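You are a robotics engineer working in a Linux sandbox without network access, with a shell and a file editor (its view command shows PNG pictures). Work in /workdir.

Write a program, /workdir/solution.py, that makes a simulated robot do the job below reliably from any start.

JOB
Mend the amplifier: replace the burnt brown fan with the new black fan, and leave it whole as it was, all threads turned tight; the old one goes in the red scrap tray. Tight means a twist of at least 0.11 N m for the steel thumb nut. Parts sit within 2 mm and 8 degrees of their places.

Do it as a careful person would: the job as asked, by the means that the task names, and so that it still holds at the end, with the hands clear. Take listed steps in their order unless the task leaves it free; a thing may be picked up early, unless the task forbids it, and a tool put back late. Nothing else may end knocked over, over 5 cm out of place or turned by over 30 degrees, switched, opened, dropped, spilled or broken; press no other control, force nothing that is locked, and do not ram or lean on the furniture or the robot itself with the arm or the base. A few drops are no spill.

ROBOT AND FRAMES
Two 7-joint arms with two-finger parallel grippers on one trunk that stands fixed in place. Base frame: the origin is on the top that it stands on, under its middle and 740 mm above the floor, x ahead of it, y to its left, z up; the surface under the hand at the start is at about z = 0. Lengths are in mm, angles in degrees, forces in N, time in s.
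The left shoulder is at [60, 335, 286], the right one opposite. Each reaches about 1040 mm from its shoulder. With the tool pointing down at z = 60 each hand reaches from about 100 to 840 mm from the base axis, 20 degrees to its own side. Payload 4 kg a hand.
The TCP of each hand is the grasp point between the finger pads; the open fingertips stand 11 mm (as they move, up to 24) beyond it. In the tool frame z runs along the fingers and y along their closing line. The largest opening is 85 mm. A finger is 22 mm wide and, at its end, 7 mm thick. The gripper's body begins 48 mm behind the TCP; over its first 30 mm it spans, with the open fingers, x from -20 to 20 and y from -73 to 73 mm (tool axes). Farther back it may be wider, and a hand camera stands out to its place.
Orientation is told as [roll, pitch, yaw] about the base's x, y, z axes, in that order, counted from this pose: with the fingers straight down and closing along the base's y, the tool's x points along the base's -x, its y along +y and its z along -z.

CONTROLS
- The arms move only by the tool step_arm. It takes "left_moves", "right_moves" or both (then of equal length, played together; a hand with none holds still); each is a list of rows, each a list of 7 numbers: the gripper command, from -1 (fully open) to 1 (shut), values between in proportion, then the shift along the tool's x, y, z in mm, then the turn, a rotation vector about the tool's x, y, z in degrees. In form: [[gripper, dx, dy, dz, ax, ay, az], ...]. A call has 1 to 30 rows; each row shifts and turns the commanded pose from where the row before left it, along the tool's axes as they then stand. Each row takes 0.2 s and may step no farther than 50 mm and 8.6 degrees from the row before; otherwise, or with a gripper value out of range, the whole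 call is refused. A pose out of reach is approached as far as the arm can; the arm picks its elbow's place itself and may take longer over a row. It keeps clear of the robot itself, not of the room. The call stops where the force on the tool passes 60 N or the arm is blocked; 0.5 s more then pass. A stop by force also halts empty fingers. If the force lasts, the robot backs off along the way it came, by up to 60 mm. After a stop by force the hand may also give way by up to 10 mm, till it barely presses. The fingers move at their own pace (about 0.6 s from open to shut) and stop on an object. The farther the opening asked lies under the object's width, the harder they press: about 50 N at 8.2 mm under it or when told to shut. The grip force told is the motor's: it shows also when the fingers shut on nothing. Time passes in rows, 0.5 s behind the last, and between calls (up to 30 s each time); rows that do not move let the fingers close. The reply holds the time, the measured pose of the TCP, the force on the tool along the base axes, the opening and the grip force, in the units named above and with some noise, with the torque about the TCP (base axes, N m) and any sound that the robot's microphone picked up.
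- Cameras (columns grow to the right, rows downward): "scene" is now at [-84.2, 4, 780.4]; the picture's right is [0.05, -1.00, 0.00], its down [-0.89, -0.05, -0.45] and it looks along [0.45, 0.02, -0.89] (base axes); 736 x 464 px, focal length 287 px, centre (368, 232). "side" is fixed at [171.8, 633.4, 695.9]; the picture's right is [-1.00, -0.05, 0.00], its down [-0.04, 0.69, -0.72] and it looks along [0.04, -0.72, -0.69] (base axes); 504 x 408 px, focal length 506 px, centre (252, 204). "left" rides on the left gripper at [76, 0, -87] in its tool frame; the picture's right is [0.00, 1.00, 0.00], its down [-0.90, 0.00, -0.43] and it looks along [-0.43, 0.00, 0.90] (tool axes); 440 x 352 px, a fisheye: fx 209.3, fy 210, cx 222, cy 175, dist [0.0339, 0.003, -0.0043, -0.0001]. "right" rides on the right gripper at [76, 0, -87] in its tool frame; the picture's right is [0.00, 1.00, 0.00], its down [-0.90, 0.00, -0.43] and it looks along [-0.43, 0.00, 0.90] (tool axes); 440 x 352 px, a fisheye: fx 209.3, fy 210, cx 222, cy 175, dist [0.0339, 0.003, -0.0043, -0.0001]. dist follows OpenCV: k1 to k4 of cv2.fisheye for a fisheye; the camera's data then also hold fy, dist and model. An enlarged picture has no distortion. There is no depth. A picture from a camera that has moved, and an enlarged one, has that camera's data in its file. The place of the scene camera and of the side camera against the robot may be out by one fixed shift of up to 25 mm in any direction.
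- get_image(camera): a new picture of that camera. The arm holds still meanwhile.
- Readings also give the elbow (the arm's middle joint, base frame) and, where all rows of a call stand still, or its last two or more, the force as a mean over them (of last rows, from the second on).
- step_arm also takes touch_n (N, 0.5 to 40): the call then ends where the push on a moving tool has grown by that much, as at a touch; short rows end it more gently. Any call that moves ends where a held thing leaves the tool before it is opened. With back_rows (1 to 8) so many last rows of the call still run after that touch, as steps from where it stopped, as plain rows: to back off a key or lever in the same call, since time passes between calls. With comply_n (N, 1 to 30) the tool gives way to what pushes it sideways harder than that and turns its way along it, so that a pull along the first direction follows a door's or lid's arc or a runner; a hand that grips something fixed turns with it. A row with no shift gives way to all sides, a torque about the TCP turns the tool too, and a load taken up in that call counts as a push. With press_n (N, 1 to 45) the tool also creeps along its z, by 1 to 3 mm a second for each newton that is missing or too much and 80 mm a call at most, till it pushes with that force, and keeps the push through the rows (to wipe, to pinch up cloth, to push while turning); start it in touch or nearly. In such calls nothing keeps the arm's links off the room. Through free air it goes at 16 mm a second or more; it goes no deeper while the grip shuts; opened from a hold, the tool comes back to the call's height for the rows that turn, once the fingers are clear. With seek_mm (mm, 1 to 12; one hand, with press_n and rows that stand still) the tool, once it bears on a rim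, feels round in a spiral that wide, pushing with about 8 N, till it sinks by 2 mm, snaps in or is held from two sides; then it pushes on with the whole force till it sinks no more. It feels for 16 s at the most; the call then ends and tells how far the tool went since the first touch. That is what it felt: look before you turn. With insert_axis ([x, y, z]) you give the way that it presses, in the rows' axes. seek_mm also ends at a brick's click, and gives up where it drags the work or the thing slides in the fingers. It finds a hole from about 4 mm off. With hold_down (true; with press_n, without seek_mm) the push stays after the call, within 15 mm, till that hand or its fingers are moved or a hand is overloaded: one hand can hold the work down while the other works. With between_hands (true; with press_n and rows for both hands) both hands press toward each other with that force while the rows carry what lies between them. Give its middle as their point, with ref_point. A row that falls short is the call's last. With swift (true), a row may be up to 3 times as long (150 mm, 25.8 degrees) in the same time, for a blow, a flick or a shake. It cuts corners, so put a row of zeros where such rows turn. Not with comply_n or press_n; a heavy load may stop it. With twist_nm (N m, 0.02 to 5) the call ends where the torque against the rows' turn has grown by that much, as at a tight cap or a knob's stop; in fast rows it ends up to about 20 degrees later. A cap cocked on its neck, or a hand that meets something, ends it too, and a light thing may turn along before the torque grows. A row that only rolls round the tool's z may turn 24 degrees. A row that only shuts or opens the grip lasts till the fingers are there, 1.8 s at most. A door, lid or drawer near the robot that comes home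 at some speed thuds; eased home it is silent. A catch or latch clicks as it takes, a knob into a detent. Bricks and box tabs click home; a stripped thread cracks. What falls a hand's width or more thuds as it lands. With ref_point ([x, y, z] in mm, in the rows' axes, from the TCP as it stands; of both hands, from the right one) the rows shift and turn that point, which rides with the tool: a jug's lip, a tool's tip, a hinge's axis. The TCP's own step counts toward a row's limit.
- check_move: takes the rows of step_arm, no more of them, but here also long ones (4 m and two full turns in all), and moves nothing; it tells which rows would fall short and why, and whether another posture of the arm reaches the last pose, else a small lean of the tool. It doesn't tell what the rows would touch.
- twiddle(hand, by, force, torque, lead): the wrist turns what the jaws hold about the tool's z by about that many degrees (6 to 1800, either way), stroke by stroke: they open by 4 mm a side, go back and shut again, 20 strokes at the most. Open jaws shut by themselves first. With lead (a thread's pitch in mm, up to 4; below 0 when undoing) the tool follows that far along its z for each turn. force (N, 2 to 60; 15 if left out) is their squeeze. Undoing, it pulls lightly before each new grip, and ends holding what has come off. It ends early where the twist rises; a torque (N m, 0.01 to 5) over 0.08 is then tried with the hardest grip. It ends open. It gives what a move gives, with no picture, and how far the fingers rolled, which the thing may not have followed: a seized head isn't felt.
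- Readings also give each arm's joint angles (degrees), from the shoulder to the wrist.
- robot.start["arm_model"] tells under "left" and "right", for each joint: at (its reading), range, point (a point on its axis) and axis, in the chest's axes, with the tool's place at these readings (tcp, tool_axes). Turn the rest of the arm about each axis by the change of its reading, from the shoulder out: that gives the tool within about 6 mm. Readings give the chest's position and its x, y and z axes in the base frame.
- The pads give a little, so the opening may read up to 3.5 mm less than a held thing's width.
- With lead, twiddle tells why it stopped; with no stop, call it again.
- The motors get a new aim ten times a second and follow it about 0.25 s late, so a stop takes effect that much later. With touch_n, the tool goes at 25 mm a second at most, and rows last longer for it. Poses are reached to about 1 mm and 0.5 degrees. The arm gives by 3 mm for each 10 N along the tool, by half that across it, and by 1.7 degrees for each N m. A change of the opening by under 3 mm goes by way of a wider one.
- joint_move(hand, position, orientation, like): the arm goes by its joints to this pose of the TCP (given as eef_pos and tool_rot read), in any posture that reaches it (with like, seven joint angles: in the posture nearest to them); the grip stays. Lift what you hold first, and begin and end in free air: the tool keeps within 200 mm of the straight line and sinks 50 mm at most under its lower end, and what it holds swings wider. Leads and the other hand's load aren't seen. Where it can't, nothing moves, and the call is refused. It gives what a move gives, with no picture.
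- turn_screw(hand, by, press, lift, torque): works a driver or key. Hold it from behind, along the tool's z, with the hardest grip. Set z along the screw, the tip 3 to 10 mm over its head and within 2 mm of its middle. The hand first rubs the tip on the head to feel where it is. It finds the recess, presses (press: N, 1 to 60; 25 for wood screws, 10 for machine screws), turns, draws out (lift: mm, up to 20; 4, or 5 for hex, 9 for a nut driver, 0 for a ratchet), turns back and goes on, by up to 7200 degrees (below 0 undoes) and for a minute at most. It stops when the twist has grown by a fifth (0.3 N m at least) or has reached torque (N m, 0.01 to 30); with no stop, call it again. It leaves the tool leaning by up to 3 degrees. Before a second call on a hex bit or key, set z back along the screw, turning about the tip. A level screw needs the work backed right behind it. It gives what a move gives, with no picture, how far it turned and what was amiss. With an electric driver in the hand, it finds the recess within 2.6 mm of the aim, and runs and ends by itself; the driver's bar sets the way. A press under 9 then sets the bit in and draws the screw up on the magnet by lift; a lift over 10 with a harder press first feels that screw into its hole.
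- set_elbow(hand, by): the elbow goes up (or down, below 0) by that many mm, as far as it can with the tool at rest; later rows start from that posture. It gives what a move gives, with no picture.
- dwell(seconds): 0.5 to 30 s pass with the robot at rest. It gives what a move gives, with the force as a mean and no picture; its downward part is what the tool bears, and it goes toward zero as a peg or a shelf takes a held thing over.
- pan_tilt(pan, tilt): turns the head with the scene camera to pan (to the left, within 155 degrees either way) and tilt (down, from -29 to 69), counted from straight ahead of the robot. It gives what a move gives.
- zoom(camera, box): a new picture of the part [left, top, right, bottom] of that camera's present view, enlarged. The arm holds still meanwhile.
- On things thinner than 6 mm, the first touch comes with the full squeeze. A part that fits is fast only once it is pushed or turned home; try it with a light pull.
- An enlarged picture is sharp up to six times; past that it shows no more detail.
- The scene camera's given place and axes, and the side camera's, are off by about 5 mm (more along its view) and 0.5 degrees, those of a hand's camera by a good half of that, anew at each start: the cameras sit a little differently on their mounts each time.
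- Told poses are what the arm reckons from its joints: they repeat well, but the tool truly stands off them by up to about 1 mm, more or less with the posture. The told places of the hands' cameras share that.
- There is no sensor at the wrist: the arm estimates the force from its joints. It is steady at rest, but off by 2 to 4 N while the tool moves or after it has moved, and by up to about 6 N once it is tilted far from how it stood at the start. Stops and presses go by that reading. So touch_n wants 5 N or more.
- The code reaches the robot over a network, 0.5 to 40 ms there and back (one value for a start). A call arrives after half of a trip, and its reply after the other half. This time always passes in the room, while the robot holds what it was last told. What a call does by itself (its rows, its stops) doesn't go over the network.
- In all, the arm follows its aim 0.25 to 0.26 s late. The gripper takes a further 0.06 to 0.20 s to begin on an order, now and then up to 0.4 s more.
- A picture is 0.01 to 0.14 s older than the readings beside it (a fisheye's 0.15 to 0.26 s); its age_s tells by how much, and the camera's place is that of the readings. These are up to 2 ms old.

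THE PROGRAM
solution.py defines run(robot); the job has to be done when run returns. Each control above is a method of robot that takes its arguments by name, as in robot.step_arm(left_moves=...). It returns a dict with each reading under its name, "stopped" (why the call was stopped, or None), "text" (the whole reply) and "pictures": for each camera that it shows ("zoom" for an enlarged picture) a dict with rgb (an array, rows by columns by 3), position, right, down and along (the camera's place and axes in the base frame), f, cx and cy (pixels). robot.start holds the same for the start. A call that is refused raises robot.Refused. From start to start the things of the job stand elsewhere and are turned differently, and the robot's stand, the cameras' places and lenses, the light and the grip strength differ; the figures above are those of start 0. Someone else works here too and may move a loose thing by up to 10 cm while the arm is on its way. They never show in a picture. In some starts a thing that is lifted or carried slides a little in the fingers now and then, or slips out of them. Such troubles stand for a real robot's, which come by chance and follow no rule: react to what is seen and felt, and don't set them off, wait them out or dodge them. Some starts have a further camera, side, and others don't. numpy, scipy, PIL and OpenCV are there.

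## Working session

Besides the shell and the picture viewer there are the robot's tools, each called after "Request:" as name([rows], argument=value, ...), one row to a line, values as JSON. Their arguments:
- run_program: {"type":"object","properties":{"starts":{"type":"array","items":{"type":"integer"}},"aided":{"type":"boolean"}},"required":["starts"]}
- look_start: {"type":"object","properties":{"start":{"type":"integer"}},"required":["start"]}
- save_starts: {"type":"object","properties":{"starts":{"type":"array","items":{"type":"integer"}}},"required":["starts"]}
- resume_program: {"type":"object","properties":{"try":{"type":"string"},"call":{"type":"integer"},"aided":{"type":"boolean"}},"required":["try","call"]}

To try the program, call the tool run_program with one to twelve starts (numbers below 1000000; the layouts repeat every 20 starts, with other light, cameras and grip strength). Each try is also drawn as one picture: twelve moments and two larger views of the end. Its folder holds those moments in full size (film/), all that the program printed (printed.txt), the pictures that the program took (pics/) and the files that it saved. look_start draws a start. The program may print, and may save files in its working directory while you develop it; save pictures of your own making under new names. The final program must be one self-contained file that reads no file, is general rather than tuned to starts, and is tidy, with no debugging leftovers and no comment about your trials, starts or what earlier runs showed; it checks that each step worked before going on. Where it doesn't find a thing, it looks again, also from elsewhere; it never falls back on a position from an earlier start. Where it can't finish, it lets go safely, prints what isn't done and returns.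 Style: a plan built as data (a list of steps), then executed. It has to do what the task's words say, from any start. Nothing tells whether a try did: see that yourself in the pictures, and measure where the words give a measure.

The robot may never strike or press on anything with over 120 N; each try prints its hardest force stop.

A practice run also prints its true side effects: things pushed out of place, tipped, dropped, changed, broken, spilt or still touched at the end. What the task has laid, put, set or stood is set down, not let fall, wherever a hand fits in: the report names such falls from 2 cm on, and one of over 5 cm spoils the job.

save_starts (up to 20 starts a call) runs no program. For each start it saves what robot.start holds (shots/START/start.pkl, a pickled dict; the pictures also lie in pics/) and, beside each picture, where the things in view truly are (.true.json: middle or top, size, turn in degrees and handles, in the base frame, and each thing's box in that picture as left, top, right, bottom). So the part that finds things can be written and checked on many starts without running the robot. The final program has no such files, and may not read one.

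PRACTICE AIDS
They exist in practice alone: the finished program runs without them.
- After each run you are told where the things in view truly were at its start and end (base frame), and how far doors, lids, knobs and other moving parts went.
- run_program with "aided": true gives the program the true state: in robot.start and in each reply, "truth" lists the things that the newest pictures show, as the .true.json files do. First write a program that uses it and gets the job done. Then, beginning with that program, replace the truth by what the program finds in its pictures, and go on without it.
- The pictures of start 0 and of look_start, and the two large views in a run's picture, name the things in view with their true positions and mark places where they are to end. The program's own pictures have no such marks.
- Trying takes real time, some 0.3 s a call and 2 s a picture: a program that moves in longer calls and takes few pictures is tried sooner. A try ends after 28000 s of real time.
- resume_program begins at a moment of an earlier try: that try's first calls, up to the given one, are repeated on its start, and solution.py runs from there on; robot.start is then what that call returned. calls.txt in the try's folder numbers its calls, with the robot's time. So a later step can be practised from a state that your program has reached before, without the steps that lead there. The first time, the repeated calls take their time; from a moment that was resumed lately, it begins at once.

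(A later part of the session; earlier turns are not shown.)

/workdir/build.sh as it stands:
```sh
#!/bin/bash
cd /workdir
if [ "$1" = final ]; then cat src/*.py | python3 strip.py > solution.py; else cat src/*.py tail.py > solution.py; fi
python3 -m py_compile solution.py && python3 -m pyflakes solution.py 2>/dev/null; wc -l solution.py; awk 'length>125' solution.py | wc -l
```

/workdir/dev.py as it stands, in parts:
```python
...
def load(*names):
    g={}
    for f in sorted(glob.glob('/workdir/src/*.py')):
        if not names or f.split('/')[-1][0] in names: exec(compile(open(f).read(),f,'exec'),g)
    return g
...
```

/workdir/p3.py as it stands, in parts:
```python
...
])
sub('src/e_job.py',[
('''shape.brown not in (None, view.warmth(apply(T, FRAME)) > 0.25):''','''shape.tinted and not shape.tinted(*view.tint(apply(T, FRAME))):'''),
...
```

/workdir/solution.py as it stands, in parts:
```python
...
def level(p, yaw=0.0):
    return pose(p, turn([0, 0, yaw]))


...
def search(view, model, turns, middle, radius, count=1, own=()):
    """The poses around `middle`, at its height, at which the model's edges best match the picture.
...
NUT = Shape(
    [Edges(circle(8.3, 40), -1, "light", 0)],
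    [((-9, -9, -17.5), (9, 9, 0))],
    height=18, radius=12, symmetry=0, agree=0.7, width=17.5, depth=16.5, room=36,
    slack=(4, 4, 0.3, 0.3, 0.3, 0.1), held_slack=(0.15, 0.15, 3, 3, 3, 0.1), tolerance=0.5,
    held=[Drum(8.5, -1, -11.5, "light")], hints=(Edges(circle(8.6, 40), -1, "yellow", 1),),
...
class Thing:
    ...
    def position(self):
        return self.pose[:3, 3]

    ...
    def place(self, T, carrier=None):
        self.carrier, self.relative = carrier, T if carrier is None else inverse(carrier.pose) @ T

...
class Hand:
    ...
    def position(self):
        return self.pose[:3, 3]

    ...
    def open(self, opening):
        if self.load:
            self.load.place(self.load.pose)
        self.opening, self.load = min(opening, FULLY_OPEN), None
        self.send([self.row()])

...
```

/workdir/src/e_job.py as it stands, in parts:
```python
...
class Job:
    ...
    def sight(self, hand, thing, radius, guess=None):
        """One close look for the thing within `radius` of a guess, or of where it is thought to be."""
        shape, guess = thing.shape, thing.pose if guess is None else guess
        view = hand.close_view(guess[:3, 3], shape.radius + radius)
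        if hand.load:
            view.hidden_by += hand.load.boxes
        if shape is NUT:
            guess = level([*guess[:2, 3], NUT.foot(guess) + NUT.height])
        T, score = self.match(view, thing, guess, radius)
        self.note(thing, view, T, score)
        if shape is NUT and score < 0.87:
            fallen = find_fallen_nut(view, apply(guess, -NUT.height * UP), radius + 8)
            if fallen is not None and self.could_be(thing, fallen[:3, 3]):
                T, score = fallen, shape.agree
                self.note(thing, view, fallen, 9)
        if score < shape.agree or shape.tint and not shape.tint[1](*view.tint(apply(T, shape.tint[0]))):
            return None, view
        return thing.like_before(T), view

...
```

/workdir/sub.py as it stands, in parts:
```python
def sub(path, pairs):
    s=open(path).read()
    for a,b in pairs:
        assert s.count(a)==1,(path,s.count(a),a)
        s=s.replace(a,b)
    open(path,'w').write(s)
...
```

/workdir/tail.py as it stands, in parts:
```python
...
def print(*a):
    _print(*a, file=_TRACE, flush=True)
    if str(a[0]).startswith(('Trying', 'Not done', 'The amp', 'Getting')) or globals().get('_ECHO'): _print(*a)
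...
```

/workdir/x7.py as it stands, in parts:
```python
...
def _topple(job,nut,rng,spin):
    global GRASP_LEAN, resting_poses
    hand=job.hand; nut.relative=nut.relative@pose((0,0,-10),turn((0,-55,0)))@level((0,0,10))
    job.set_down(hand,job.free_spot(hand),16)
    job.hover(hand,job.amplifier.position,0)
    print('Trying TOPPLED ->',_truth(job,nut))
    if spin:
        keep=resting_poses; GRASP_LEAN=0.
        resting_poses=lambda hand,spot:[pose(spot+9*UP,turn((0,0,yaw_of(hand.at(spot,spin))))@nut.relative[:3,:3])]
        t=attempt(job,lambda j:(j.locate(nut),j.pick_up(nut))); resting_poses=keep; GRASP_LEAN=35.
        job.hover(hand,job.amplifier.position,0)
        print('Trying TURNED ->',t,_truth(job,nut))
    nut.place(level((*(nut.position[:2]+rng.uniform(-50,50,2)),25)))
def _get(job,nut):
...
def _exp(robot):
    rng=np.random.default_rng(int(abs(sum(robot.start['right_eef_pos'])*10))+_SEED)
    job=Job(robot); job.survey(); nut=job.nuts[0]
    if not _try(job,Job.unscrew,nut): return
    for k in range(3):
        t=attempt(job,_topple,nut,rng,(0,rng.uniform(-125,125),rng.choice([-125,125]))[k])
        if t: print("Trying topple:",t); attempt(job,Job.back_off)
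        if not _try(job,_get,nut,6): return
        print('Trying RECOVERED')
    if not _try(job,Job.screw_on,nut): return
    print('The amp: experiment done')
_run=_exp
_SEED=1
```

View /tmp/o.png

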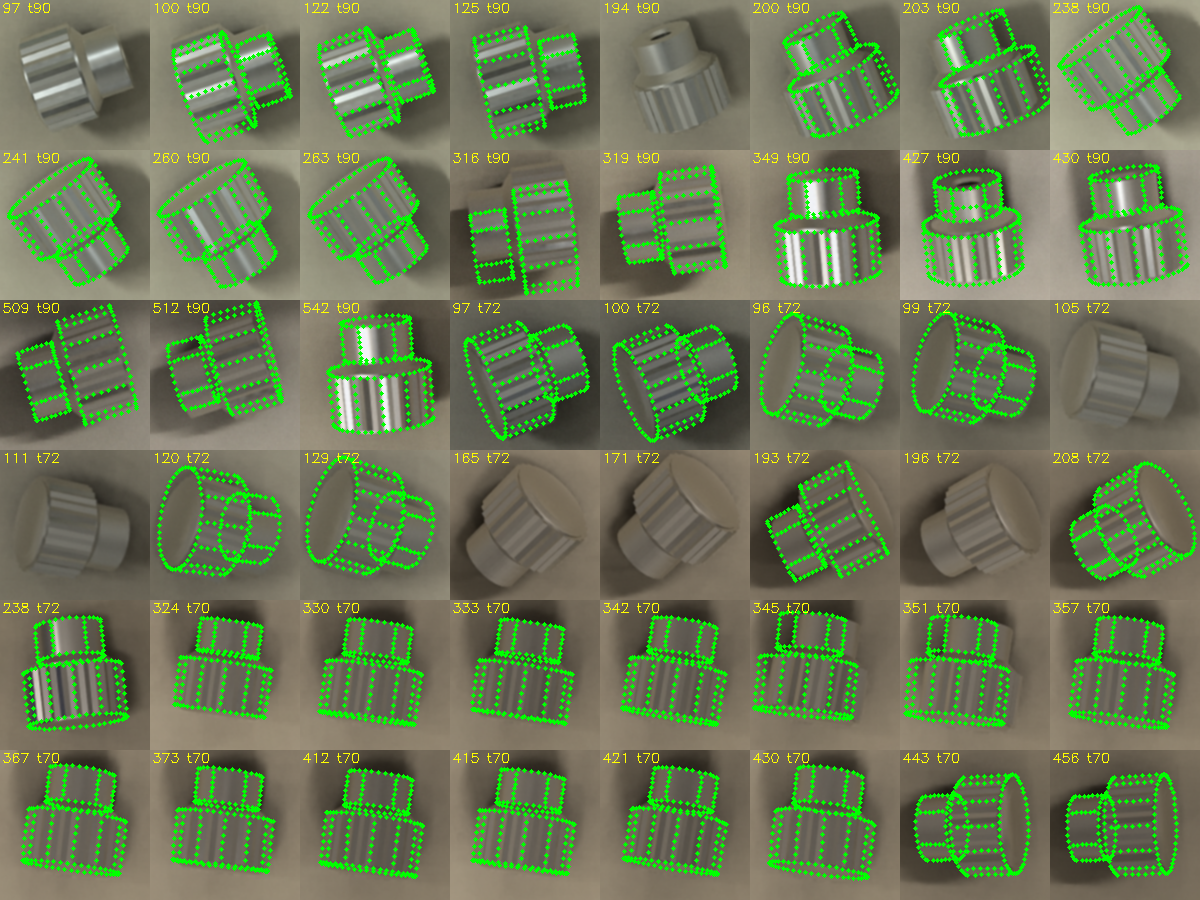

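```bash
cd /workdir; cat > /tmp/p.py <<'E'
from sub import *
sub('src/e_job.py',[('shape is NUT and score < 0.87','shape is NUT and score < 0.84')])
sub('x7.py',[('''    nut.place(level((*(nut.position[:2]+rng.uniform(-50,50,2)),25)))''','''    if nut.loose: nut.place(level((*(nut.position[:2]+rng.uniform(-50,50,2)),25)))'''),
('for k in range(3):','for k in range(2):'),('(0,rng.uniform(-125,125),rng.choice([-125,125]))[k]','(0,rng.uniform(-125,125))[k]'),
('''_run=_exp
''','''_whole=_run
def _either(robot):
    if int(abs(robot.start['right_eef_pos'][0])*10)%2: return _exp(robot)
    init=Job.__init__
    def left(job,r): init(job,r); job.hands.reverse()
    Job.__init__=left; print('Trying LEFT-HANDED'); _whole(robot)
_run=_either
''')])
E
PYTHONPATH=. python3 /tmp/p.py; cat src/*.py tail.py x7.py > solution.py; python3 -m py_compile solution.py; python3 - <<'E'
import pickle,glob
print([(int(f.split('/')[1]),int(abs(pickle.load(open(f,'rb'))['right_eef_pos'][0])*10)%2) for f in sorted(glob.glob('shots/*/start.pkl'))])
E
```

```text
[(0, 0), (1, 0), (10, 0), (11, 0), (12, 0), (13, 0), (14, 0), (15, 1), (16, 1), (17, 1), (18, 0), (19, 1), (2, 1), (3, 0), (4, 1), (5, 0), (6, 0), (66, 1), (69, 0), (7, 0), (72, 0), (8, 0), (9, 1)]
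```

Request:
run_program(starts=[2,17,6,11,13], aided=true)

```text
start 2: the program ran to its end; ended at 468 s after 306 calls; force stops 0; side effects: none; picture: runs/042_start2/film.png
truly, at the start (base frame, mm): new black fan middle [426.0, 116.0, 17.0], turned -167.0 degrees; grey fan guard middle [329.0, -80.0, 69.0], turned -90.0 degrees; steel thumb nut middle [309.0, -60.0, 82.0], turned -90.0 degrees; steel thumb nut middle [349.0, -100.0, 82.0], turned -90.0 degrees; burnt brown fan middle [329.0, -80.0, 55.0], turned -90.0 degrees; red scrap tray top [319.0, -295.0, 14.0], turned -90.0 degrees; red scrap tray middle [319.0, -294.0, 21.0], turned -90.0 degrees; amplifier heat sink middle [329.0, -80.0, 43.0], turned -90.0 degrees; beige work board middle [355.0, -39.0, 6.0], turned -94.0 degrees; folded teal t-shirt middle [330.0, -553.0, 29.0], turned -179.0 degrees
truly, at the end (base frame, mm): new black fan middle [426.0, 117.0, 17.0], turned -167.0 degrees; grey fan guard middle [330.0, -81.0, 69.0], turned -91.0 degrees; steel thumb nut middle [311.0, -61.0, 82.0], turned -91.0 degrees; steel thumb nut middle [350.0, -102.0, 82.0], turned -93.0 degrees; burnt brown fan middle [330.0, -81.0, 55.0], turned -91.0 degrees; red scrap tray top [319.0, -294.0, 14.0], turned -90.0 degrees; amplifier heat sink middle [330.0, -81.0, 43.0], turned -91.0 degrees; beige work board middle [355.0, -38.0, 6.0], turned -94.0 degrees; red scrap tray middle [319.0, -293.0, 21.0], turned -90.0 degrees; teal t-shirt middle [329.0, 418.0, 44.0], its own corners (two of the hem, then the upper outer ends) [[235.0, 410.0, 3.0], [339.0, 436.0, 2.0], [248.0, 292.0, 12.0], [260.0, 477.0, 1.0]], the middle of its top edge [438.0, 386.0, 4.0], 12%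 lying open; red trackball ball middle [612.0, 272.0, 24.0], turned 14.0 degrees; small white dish middle [612.0, 272.0, 10.0], turned 14.0 degrees
Trying TOPPLED -> [321.  44.  16.] yaw -140.0 tilt 90;
Trying _get first nut : the first nut has to stand in the open first | truth [293.  37.  16.] yaw 33.0 tilt 0;
Trying RECOVERED
Trying TOPPLED -> [322.  25.  15.] yaw -27.0 tilt 70;
Trying TURNED -> the first nut has to stand in the open first [420.  -9.  15.] yaw 93.0 tilt 72;
Trying _get first nut : the first nut has to stand in the open first | truth [ 414. -171.   16.] yaw -130.0 tilt 0;
Trying RECOVERED
The amp: experiment done

start 17: the program ran to its end; ended at 492 s after 328 calls; force stops 0; side effects: none; picture: runs/042_start17/film.png
truly, at the start (base frame, mm): new black fan middle [198.0, 168.0, 10.0], turned 31.0 degrees; grey fan guard middle [329.0, 20.0, 69.0], turned -90.0 degrees; steel thumb nut middle [309.0, 40.0, 82.0], turned -90.0 degrees; steel thumb nut middle [349.0, 0.0, 82.0], turned -90.0 degrees; burnt brown fan middle [329.0, 20.0, 55.0], turned -90.0 degrees; red scrap tray top [319.0, -195.0, 14.0], turned -90.0 degrees; red scrap tray middle [319.0, -194.0, 21.0], turned -90.0 degrees; amplifier heat sink middle [329.0, 20.0, 43.0], turned -90.0 degrees; beige work board middle [364.0, 60.0, 6.0], turned -95.0 degrees; folded teal t-shirt middle [330.0, -453.0, 29.0], turned -179.0 degrees; folded teal t-shirt middle [334.0, -459.0, 9.0], turned 179.0 degrees; grey t-shirt middle [614.0, -448.0, 54.0], its own corners (two of the hem, then the upper outer ends) [[697.0, -487.0, 2.0], [673.0, -469.0, 2.0], [703.0, -400.0, 26.0], [692.0, -407.0, 1.0]], the middle of its top edge [584.0, -438.0, 88.0], 10%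 lying open
truly, at the end (base frame, mm): new black fan middle [198.0, 168.0, 10.0], turned 31.0 degrees; grey fan guard middle [329.0, 20.0, 69.0], turned -92.0 degrees; steel thumb nut middle [310.0, 40.0, 82.0], turned -91.0 degrees; steel thumb nut middle [349.0, -1.0, 82.0], turned 37.0 degrees; burnt brown fan middle [329.0, 20.0, 55.0], turned -92.0 degrees; red scrap tray top [319.0, -194.0, 14.0], turned -90.0 degrees; amplifier heat sink middle [329.0, 20.0, 43.0], turned -92.0 degrees; beige work board middle [364.0, 61.0, 6.0], turned -95.0 degrees; red scrap tray middle [319.0, -193.0, 21.0], turned -90.0 degrees; teal t-shirt middle [328.0, 518.0, 44.0], its own corners (two of the hem, then the upper outer ends) [[235.0, 510.0, 3.0], [339.0, 536.0, 2.0], [248.0, 392.0, 12.0], [260.0, 577.0, 1.0]], the middle of its top edge [438.0, 486.0, 4.0], 12% lying open; red trackball ball middle [613.0, 350.0, 24.0], turned -7.0 degrees; small white dish middle [613.0, 350.0, 10.0], turned -7.0 degrees
Trying TOPPLED -> [323. 145.  15.] yaw -99.0 tilt 72;
Trying _get first nut : the first nut has to stand in the open first | truth [304. 139.  16.] yaw 94.0 tilt 0;
Trying RECOVERED
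Trying TOPPLED -> [196.  -2.   9.] yaw -10.0 tilt 90;
Trying TURNED -> the first nut has to stand in the open first [396. -70.  16.] yaw 24.0 tilt 90;
Trying _get first nut : the first nut has to stand in the open first | truth [291. -93.  16.] yaw 33.0 tilt 0;
Trying RECOVERED
The amp: experiment done

start 6: the program ran to its end; ended at 698 s after 441 calls; force stops 0; side effects: none; picture: runs/042_start6/film.png
truly, at the start (base frame, mm): new black fan middle [446.0, 99.0, 16.0], turned 41.0 degrees; grey fan guard middle [329.0, 120.0, 69.0], turned -90.0 degrees; steel thumb nut middle [309.0, 140.0, 82.0], turned -90.0 degrees; steel thumb nut middle [349.0, 100.0, 82.0], turned -90.0 degrees; burnt brown fan middle [329.0, 120.0, 55.0], turned -90.0 degrees; red scrap tray top [319.0, -94.0, 14.0], turned -90.0 degrees; red scrap tray middle [319.0, -94.0, 21.0], turned -90.0 degrees; red trackball ball middle [599.0, 478.0, 24.0], turned 8.0 degrees; small white dish middle [599.0, 478.0, 10.0], turned 8.0 degrees; teal t-shirt middle [328.0, 618.0, 44.0], its own corners (two of the hem, then the upper outer ends) [[235.0, 610.0, 3.0], [339.0, 636.0, 2.0], [248.0, 492.0, 12.0], [260.0, 677.0, 1.0]], the middle of its top edge [438.0, 586.0, 4.0], 12% lying open; amplifier heat sink middle [329.0, 120.0, 43.0], turned -90.0 degrees; beige work board middle [332.0, 161.0, 6.0], turned -93.0 degrees; folded teal t-shirt middle [330.0, -353.0, 29.0], turned -179.0 degrees; folded teal t-shirt middle [334.0, -359.0, 9.0], turned 179.0 degrees
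truly, at the end (base frame, mm): new black fan middle [326.0, 126.0, 55.0], turned -6.0 degrees; grey fan guard middle [326.0, 126.0, 69.0], turned -98.0 degrees; steel thumb nut middle [308.0, 148.0, 82.0], turned -8.0 degrees; steel thumb nut middle [343.0, 103.0, 82.0], turned 138.0 degrees; burnt brown fan middle [319.0, -93.0, 24.0], turned 180.0 degrees; red scrap tray top [320.0, -94.0, 14.0], turned -90.0 degrees; red scrap tray middle [320.0, -93.0, 21.0], turned -90.0 degrees; amplifier heat sink middle [326.0, 126.0, 43.0], turned -97.0 degrees; folded teal t-shirt middle [330.0, -353.0, 29.0], turned -179.0 degrees; beige work board middle [333.0, 161.0, 6.0], turned -93.0 degrees; folded teal t-shirt middle [334.0, -359.0, 9.0], turned 179.0 degrees; grey t-shirt middle [614.0, -348.0, 54.0], its own corners (two of the hem, then the upper outer ends) [[697.0, -387.0, 2.0], [673.0, -369.0, 2.0], [703.0, -300.0, 26.0], [692.0, -307.0, 1.0]], the middle of its top edge [584.0, -338.0, 88.0], 10% lying open
Trying LEFT-HANDED
The amplifier is mended.

start 11: the program ran to its end; ended at 755 s after 466 calls; force stops 0; side effects: none; picture: runs/042_start11/film.png
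truly, at the start (base frame, mm): new black fan middle [202.0, 158.0, 16.0], turned 163.0 degrees; grey fan guard middle [329.0, 120.0, 69.0], turned -90.0 degrees; steel thumb nut middle [309.0, 140.0, 82.0], turned -90.0 degrees; steel thumb nut middle [349.0, 100.0, 82.0], turned -90.0 degrees; burnt brown fan middle [329.0, 120.0, 55.0], turned -90.0 degrees; red scrap tray top [319.0, -95.0, 11.0], turned -90.0 degrees; red scrap tray middle [319.0, -95.0, 18.0], turned -90.0 degrees; amplifier heat sink middle [329.0, 120.0, 43.0], turned -90.0 degrees; beige work board middle [319.0, 120.0, 6.0], turned -90.0 degrees; red trackball ball middle [576.0, 495.0, 24.0], turned -17.0 degrees
truly, at the end (base frame, mm): new black fan middle [323.0, 121.0, 55.0], turned 178.0 degrees; grey fan guard middle [322.0, 121.0, 69.0], turned -92.0 degrees; steel thumb nut middle [303.0, 141.0, 82.0], turned 102.0 degrees; steel thumb nut middle [342.0, 100.0, 82.0], turned 44.0 degrees; burnt brown fan middle [320.0, -95.0, 21.0], turned -90.0 degrees; red scrap tray top [319.0, -95.0, 11.0], turned -90.0 degrees; red scrap tray middle [319.0, -95.0, 18.0], turned -90.0 degrees; amplifier heat sink middle [323.0, 120.0, 43.0], turned -92.0 degrees; beige work board middle [319.0, 120.0, 6.0], turned -90.0 degrees; teal t-shirt middle [328.0, 618.0, 44.0], its own corners (two of the hem, then the upper outer ends) [[235.0, 610.0, 3.0], [339.0, 636.0, 2.0], [248.0, 492.0, 12.0], [260.0, 677.0, 1.0]], the middle of its top edge [438.0, 586.0, 4.0], 12% lying open; red trackball ball middle [576.0, 495.0, 24.0], turned -17.0 degrees; folded teal t-shirt middle [330.0, -353.0, 29.0], turned -179.0 degrees; folded teal t-shirt middle [334.0, -359.0, 9.0], turned 179.0 degrees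; small white dish middle [576.0, 495.0, 10.0], turned -17.0 degrees
Trying LEFT-HANDED
The amplifier is mended.

start 13: the program ran to its end; ended at 689 s after 434 calls; force stops 0; side effects: none; picture: runs/042_start13/film.png
truly, at the start (base frame, mm): new black fan middle [234.0, 124.0, 17.0], turned -156.0 degrees; grey fan guard middle [329.0, 20.0, 69.0], turned -90.0 degrees; steel thumb nut middle [309.0, 40.0, 82.0], turned -90.0 degrees; steel thumb nut middle [349.0, 0.0, 82.0], turned -90.0 degrees; burnt brown fan middle [329.0, 20.0, 55.0], turned -90.0 degrees; red scrap tray top [319.0, -194.0, 14.0], turned -90.0 degrees; amplifier heat sink middle [329.0, 20.0, 43.0], turned -90.0 degrees; beige work board middle [316.0, 60.0, 6.0], turned -83.0 degrees; red scrap tray middle [319.0, -194.0, 21.0], turned -90.0 degrees; red trackball ball middle [588.0, 369.0, 24.0], turned 12.0 degrees; small white dish middle [588.0, 369.0, 10.0], turned 12.0 degrees; folded teal t-shirt middle [330.0, -453.0, 29.0], turned -179.0 degrees; folded teal t-shirt middle [334.0, -459.0, 9.0], turned 179.0 degrees
truly, at the end (base frame, mm): new black fan middle [328.0, 22.0, 55.0], turned 176.0 degrees; grey fan guard middle [328.0, 22.0, 69.0], turned -94.0 degrees; steel thumb nut middle [309.0, 43.0, 82.0], turned 22.0 degrees; steel thumb nut middle [347.0, 1.0, 82.0], turned 42.0 degrees; burnt brown fan middle [320.0, -195.0, 24.0], turned -90.0 degrees; red scrap tray top [320.0, -194.0, 14.0], turned -90.0 degrees; red scrap tray middle [320.0, -194.0, 21.0], turned -90.0 degrees; amplifier heat sink middle [328.0, 22.0, 43.0], turned -93.0 degrees; folded teal t-shirt middle [330.0, -453.0, 29.0], turned -179.0 degrees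; folded teal t-shirt middle [334.0, -459.0, 9.0], turned 179.0 degrees; beige work board middle [316.0, 60.0, 6.0], turned -83.0 degrees; grey t-shirt middle [614.0, -448.0, 54.0], its own corners (two of the hem, then the upper outer ends) [[697.0, -487.0, 2.0], [673.0, -469.0, 2.0], [703.0, -400.0, 26.0], [692.0, -407.0, 1.0]], the middle of its top edge [584.0, -438.0, 88.0], 10% lying open
Trying LEFT-HANDED
The amplifier is mended.
```

```bash
cd /workdir; ./build.sh final; cat strip.py; python3 - <<'E'
import ast,re,collections
s=open('/workdir/solution.py').read(); t=ast.parse(s)
defs=[n.name for n in ast.walk(t) if isinstance(n,(ast.FunctionDef,ast.ClassDef))]
top=[x.id for n in t.body if isinstance(n,ast.Assign) for tg in n.targets for x in ast.walk(tg) if isinstance(x,ast.Name)]
imports=[a.asname or a.name for n in t.body if isinstance(n,(ast.Import,ast.ImportFrom)) for a in n.names]
for d in defs+top+imports:
    if len(re.findall(r'\b'+d+r'\b',s))<2: print('unused',d)
for f in ast.walk(t):
    if isinstance(f,ast.FunctionDef):
        st={x.id for x in ast.walk(f) if isinstance(x,ast.Name) and isinstance(x.ctx,ast.Store)}|{a.arg for a in f.args.args}
        ld={x.id for x in ast.walk(f) if isinstance(x,ast.Name) and isinstance(x.ctx,ast.Load)}
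        if st-ld-{'_','self'}: print('unused local',f.name,st-ld-{'_','self'})
for i,l in enumerate(s.split('\n'),1):
    if len(l)>125: print('long',i,len(l),l)
print([l for l in s.split('\n') if re.search(r'note\(|open\(.*[\'"]|truth|pickle|start \d|trial',l)])
E
grep -h "leant\|blocked\|crack\|thud" runs/042_*/trace.txt | cut -c1-200
```

```text
1571 solution.py
0
import re, sys
s = sys.stdin.read()
s = s.replace('''    def note(self, *_):
        pass

''', '')
s = ''.join(l for l in s.splitlines(True) if not l.strip().startswith('self.note('))
assert 'note' not in s
sys.stdout.write(s)
unused run
unused __str__
[]
```

```bash
cd /workdir; cp solution.py v/final_043.py; cp -r src v/src_043; md5sum solution.py
```

```text
fdfc1fe7a8fe5b79c3378878eb47daf0  solution.py
```

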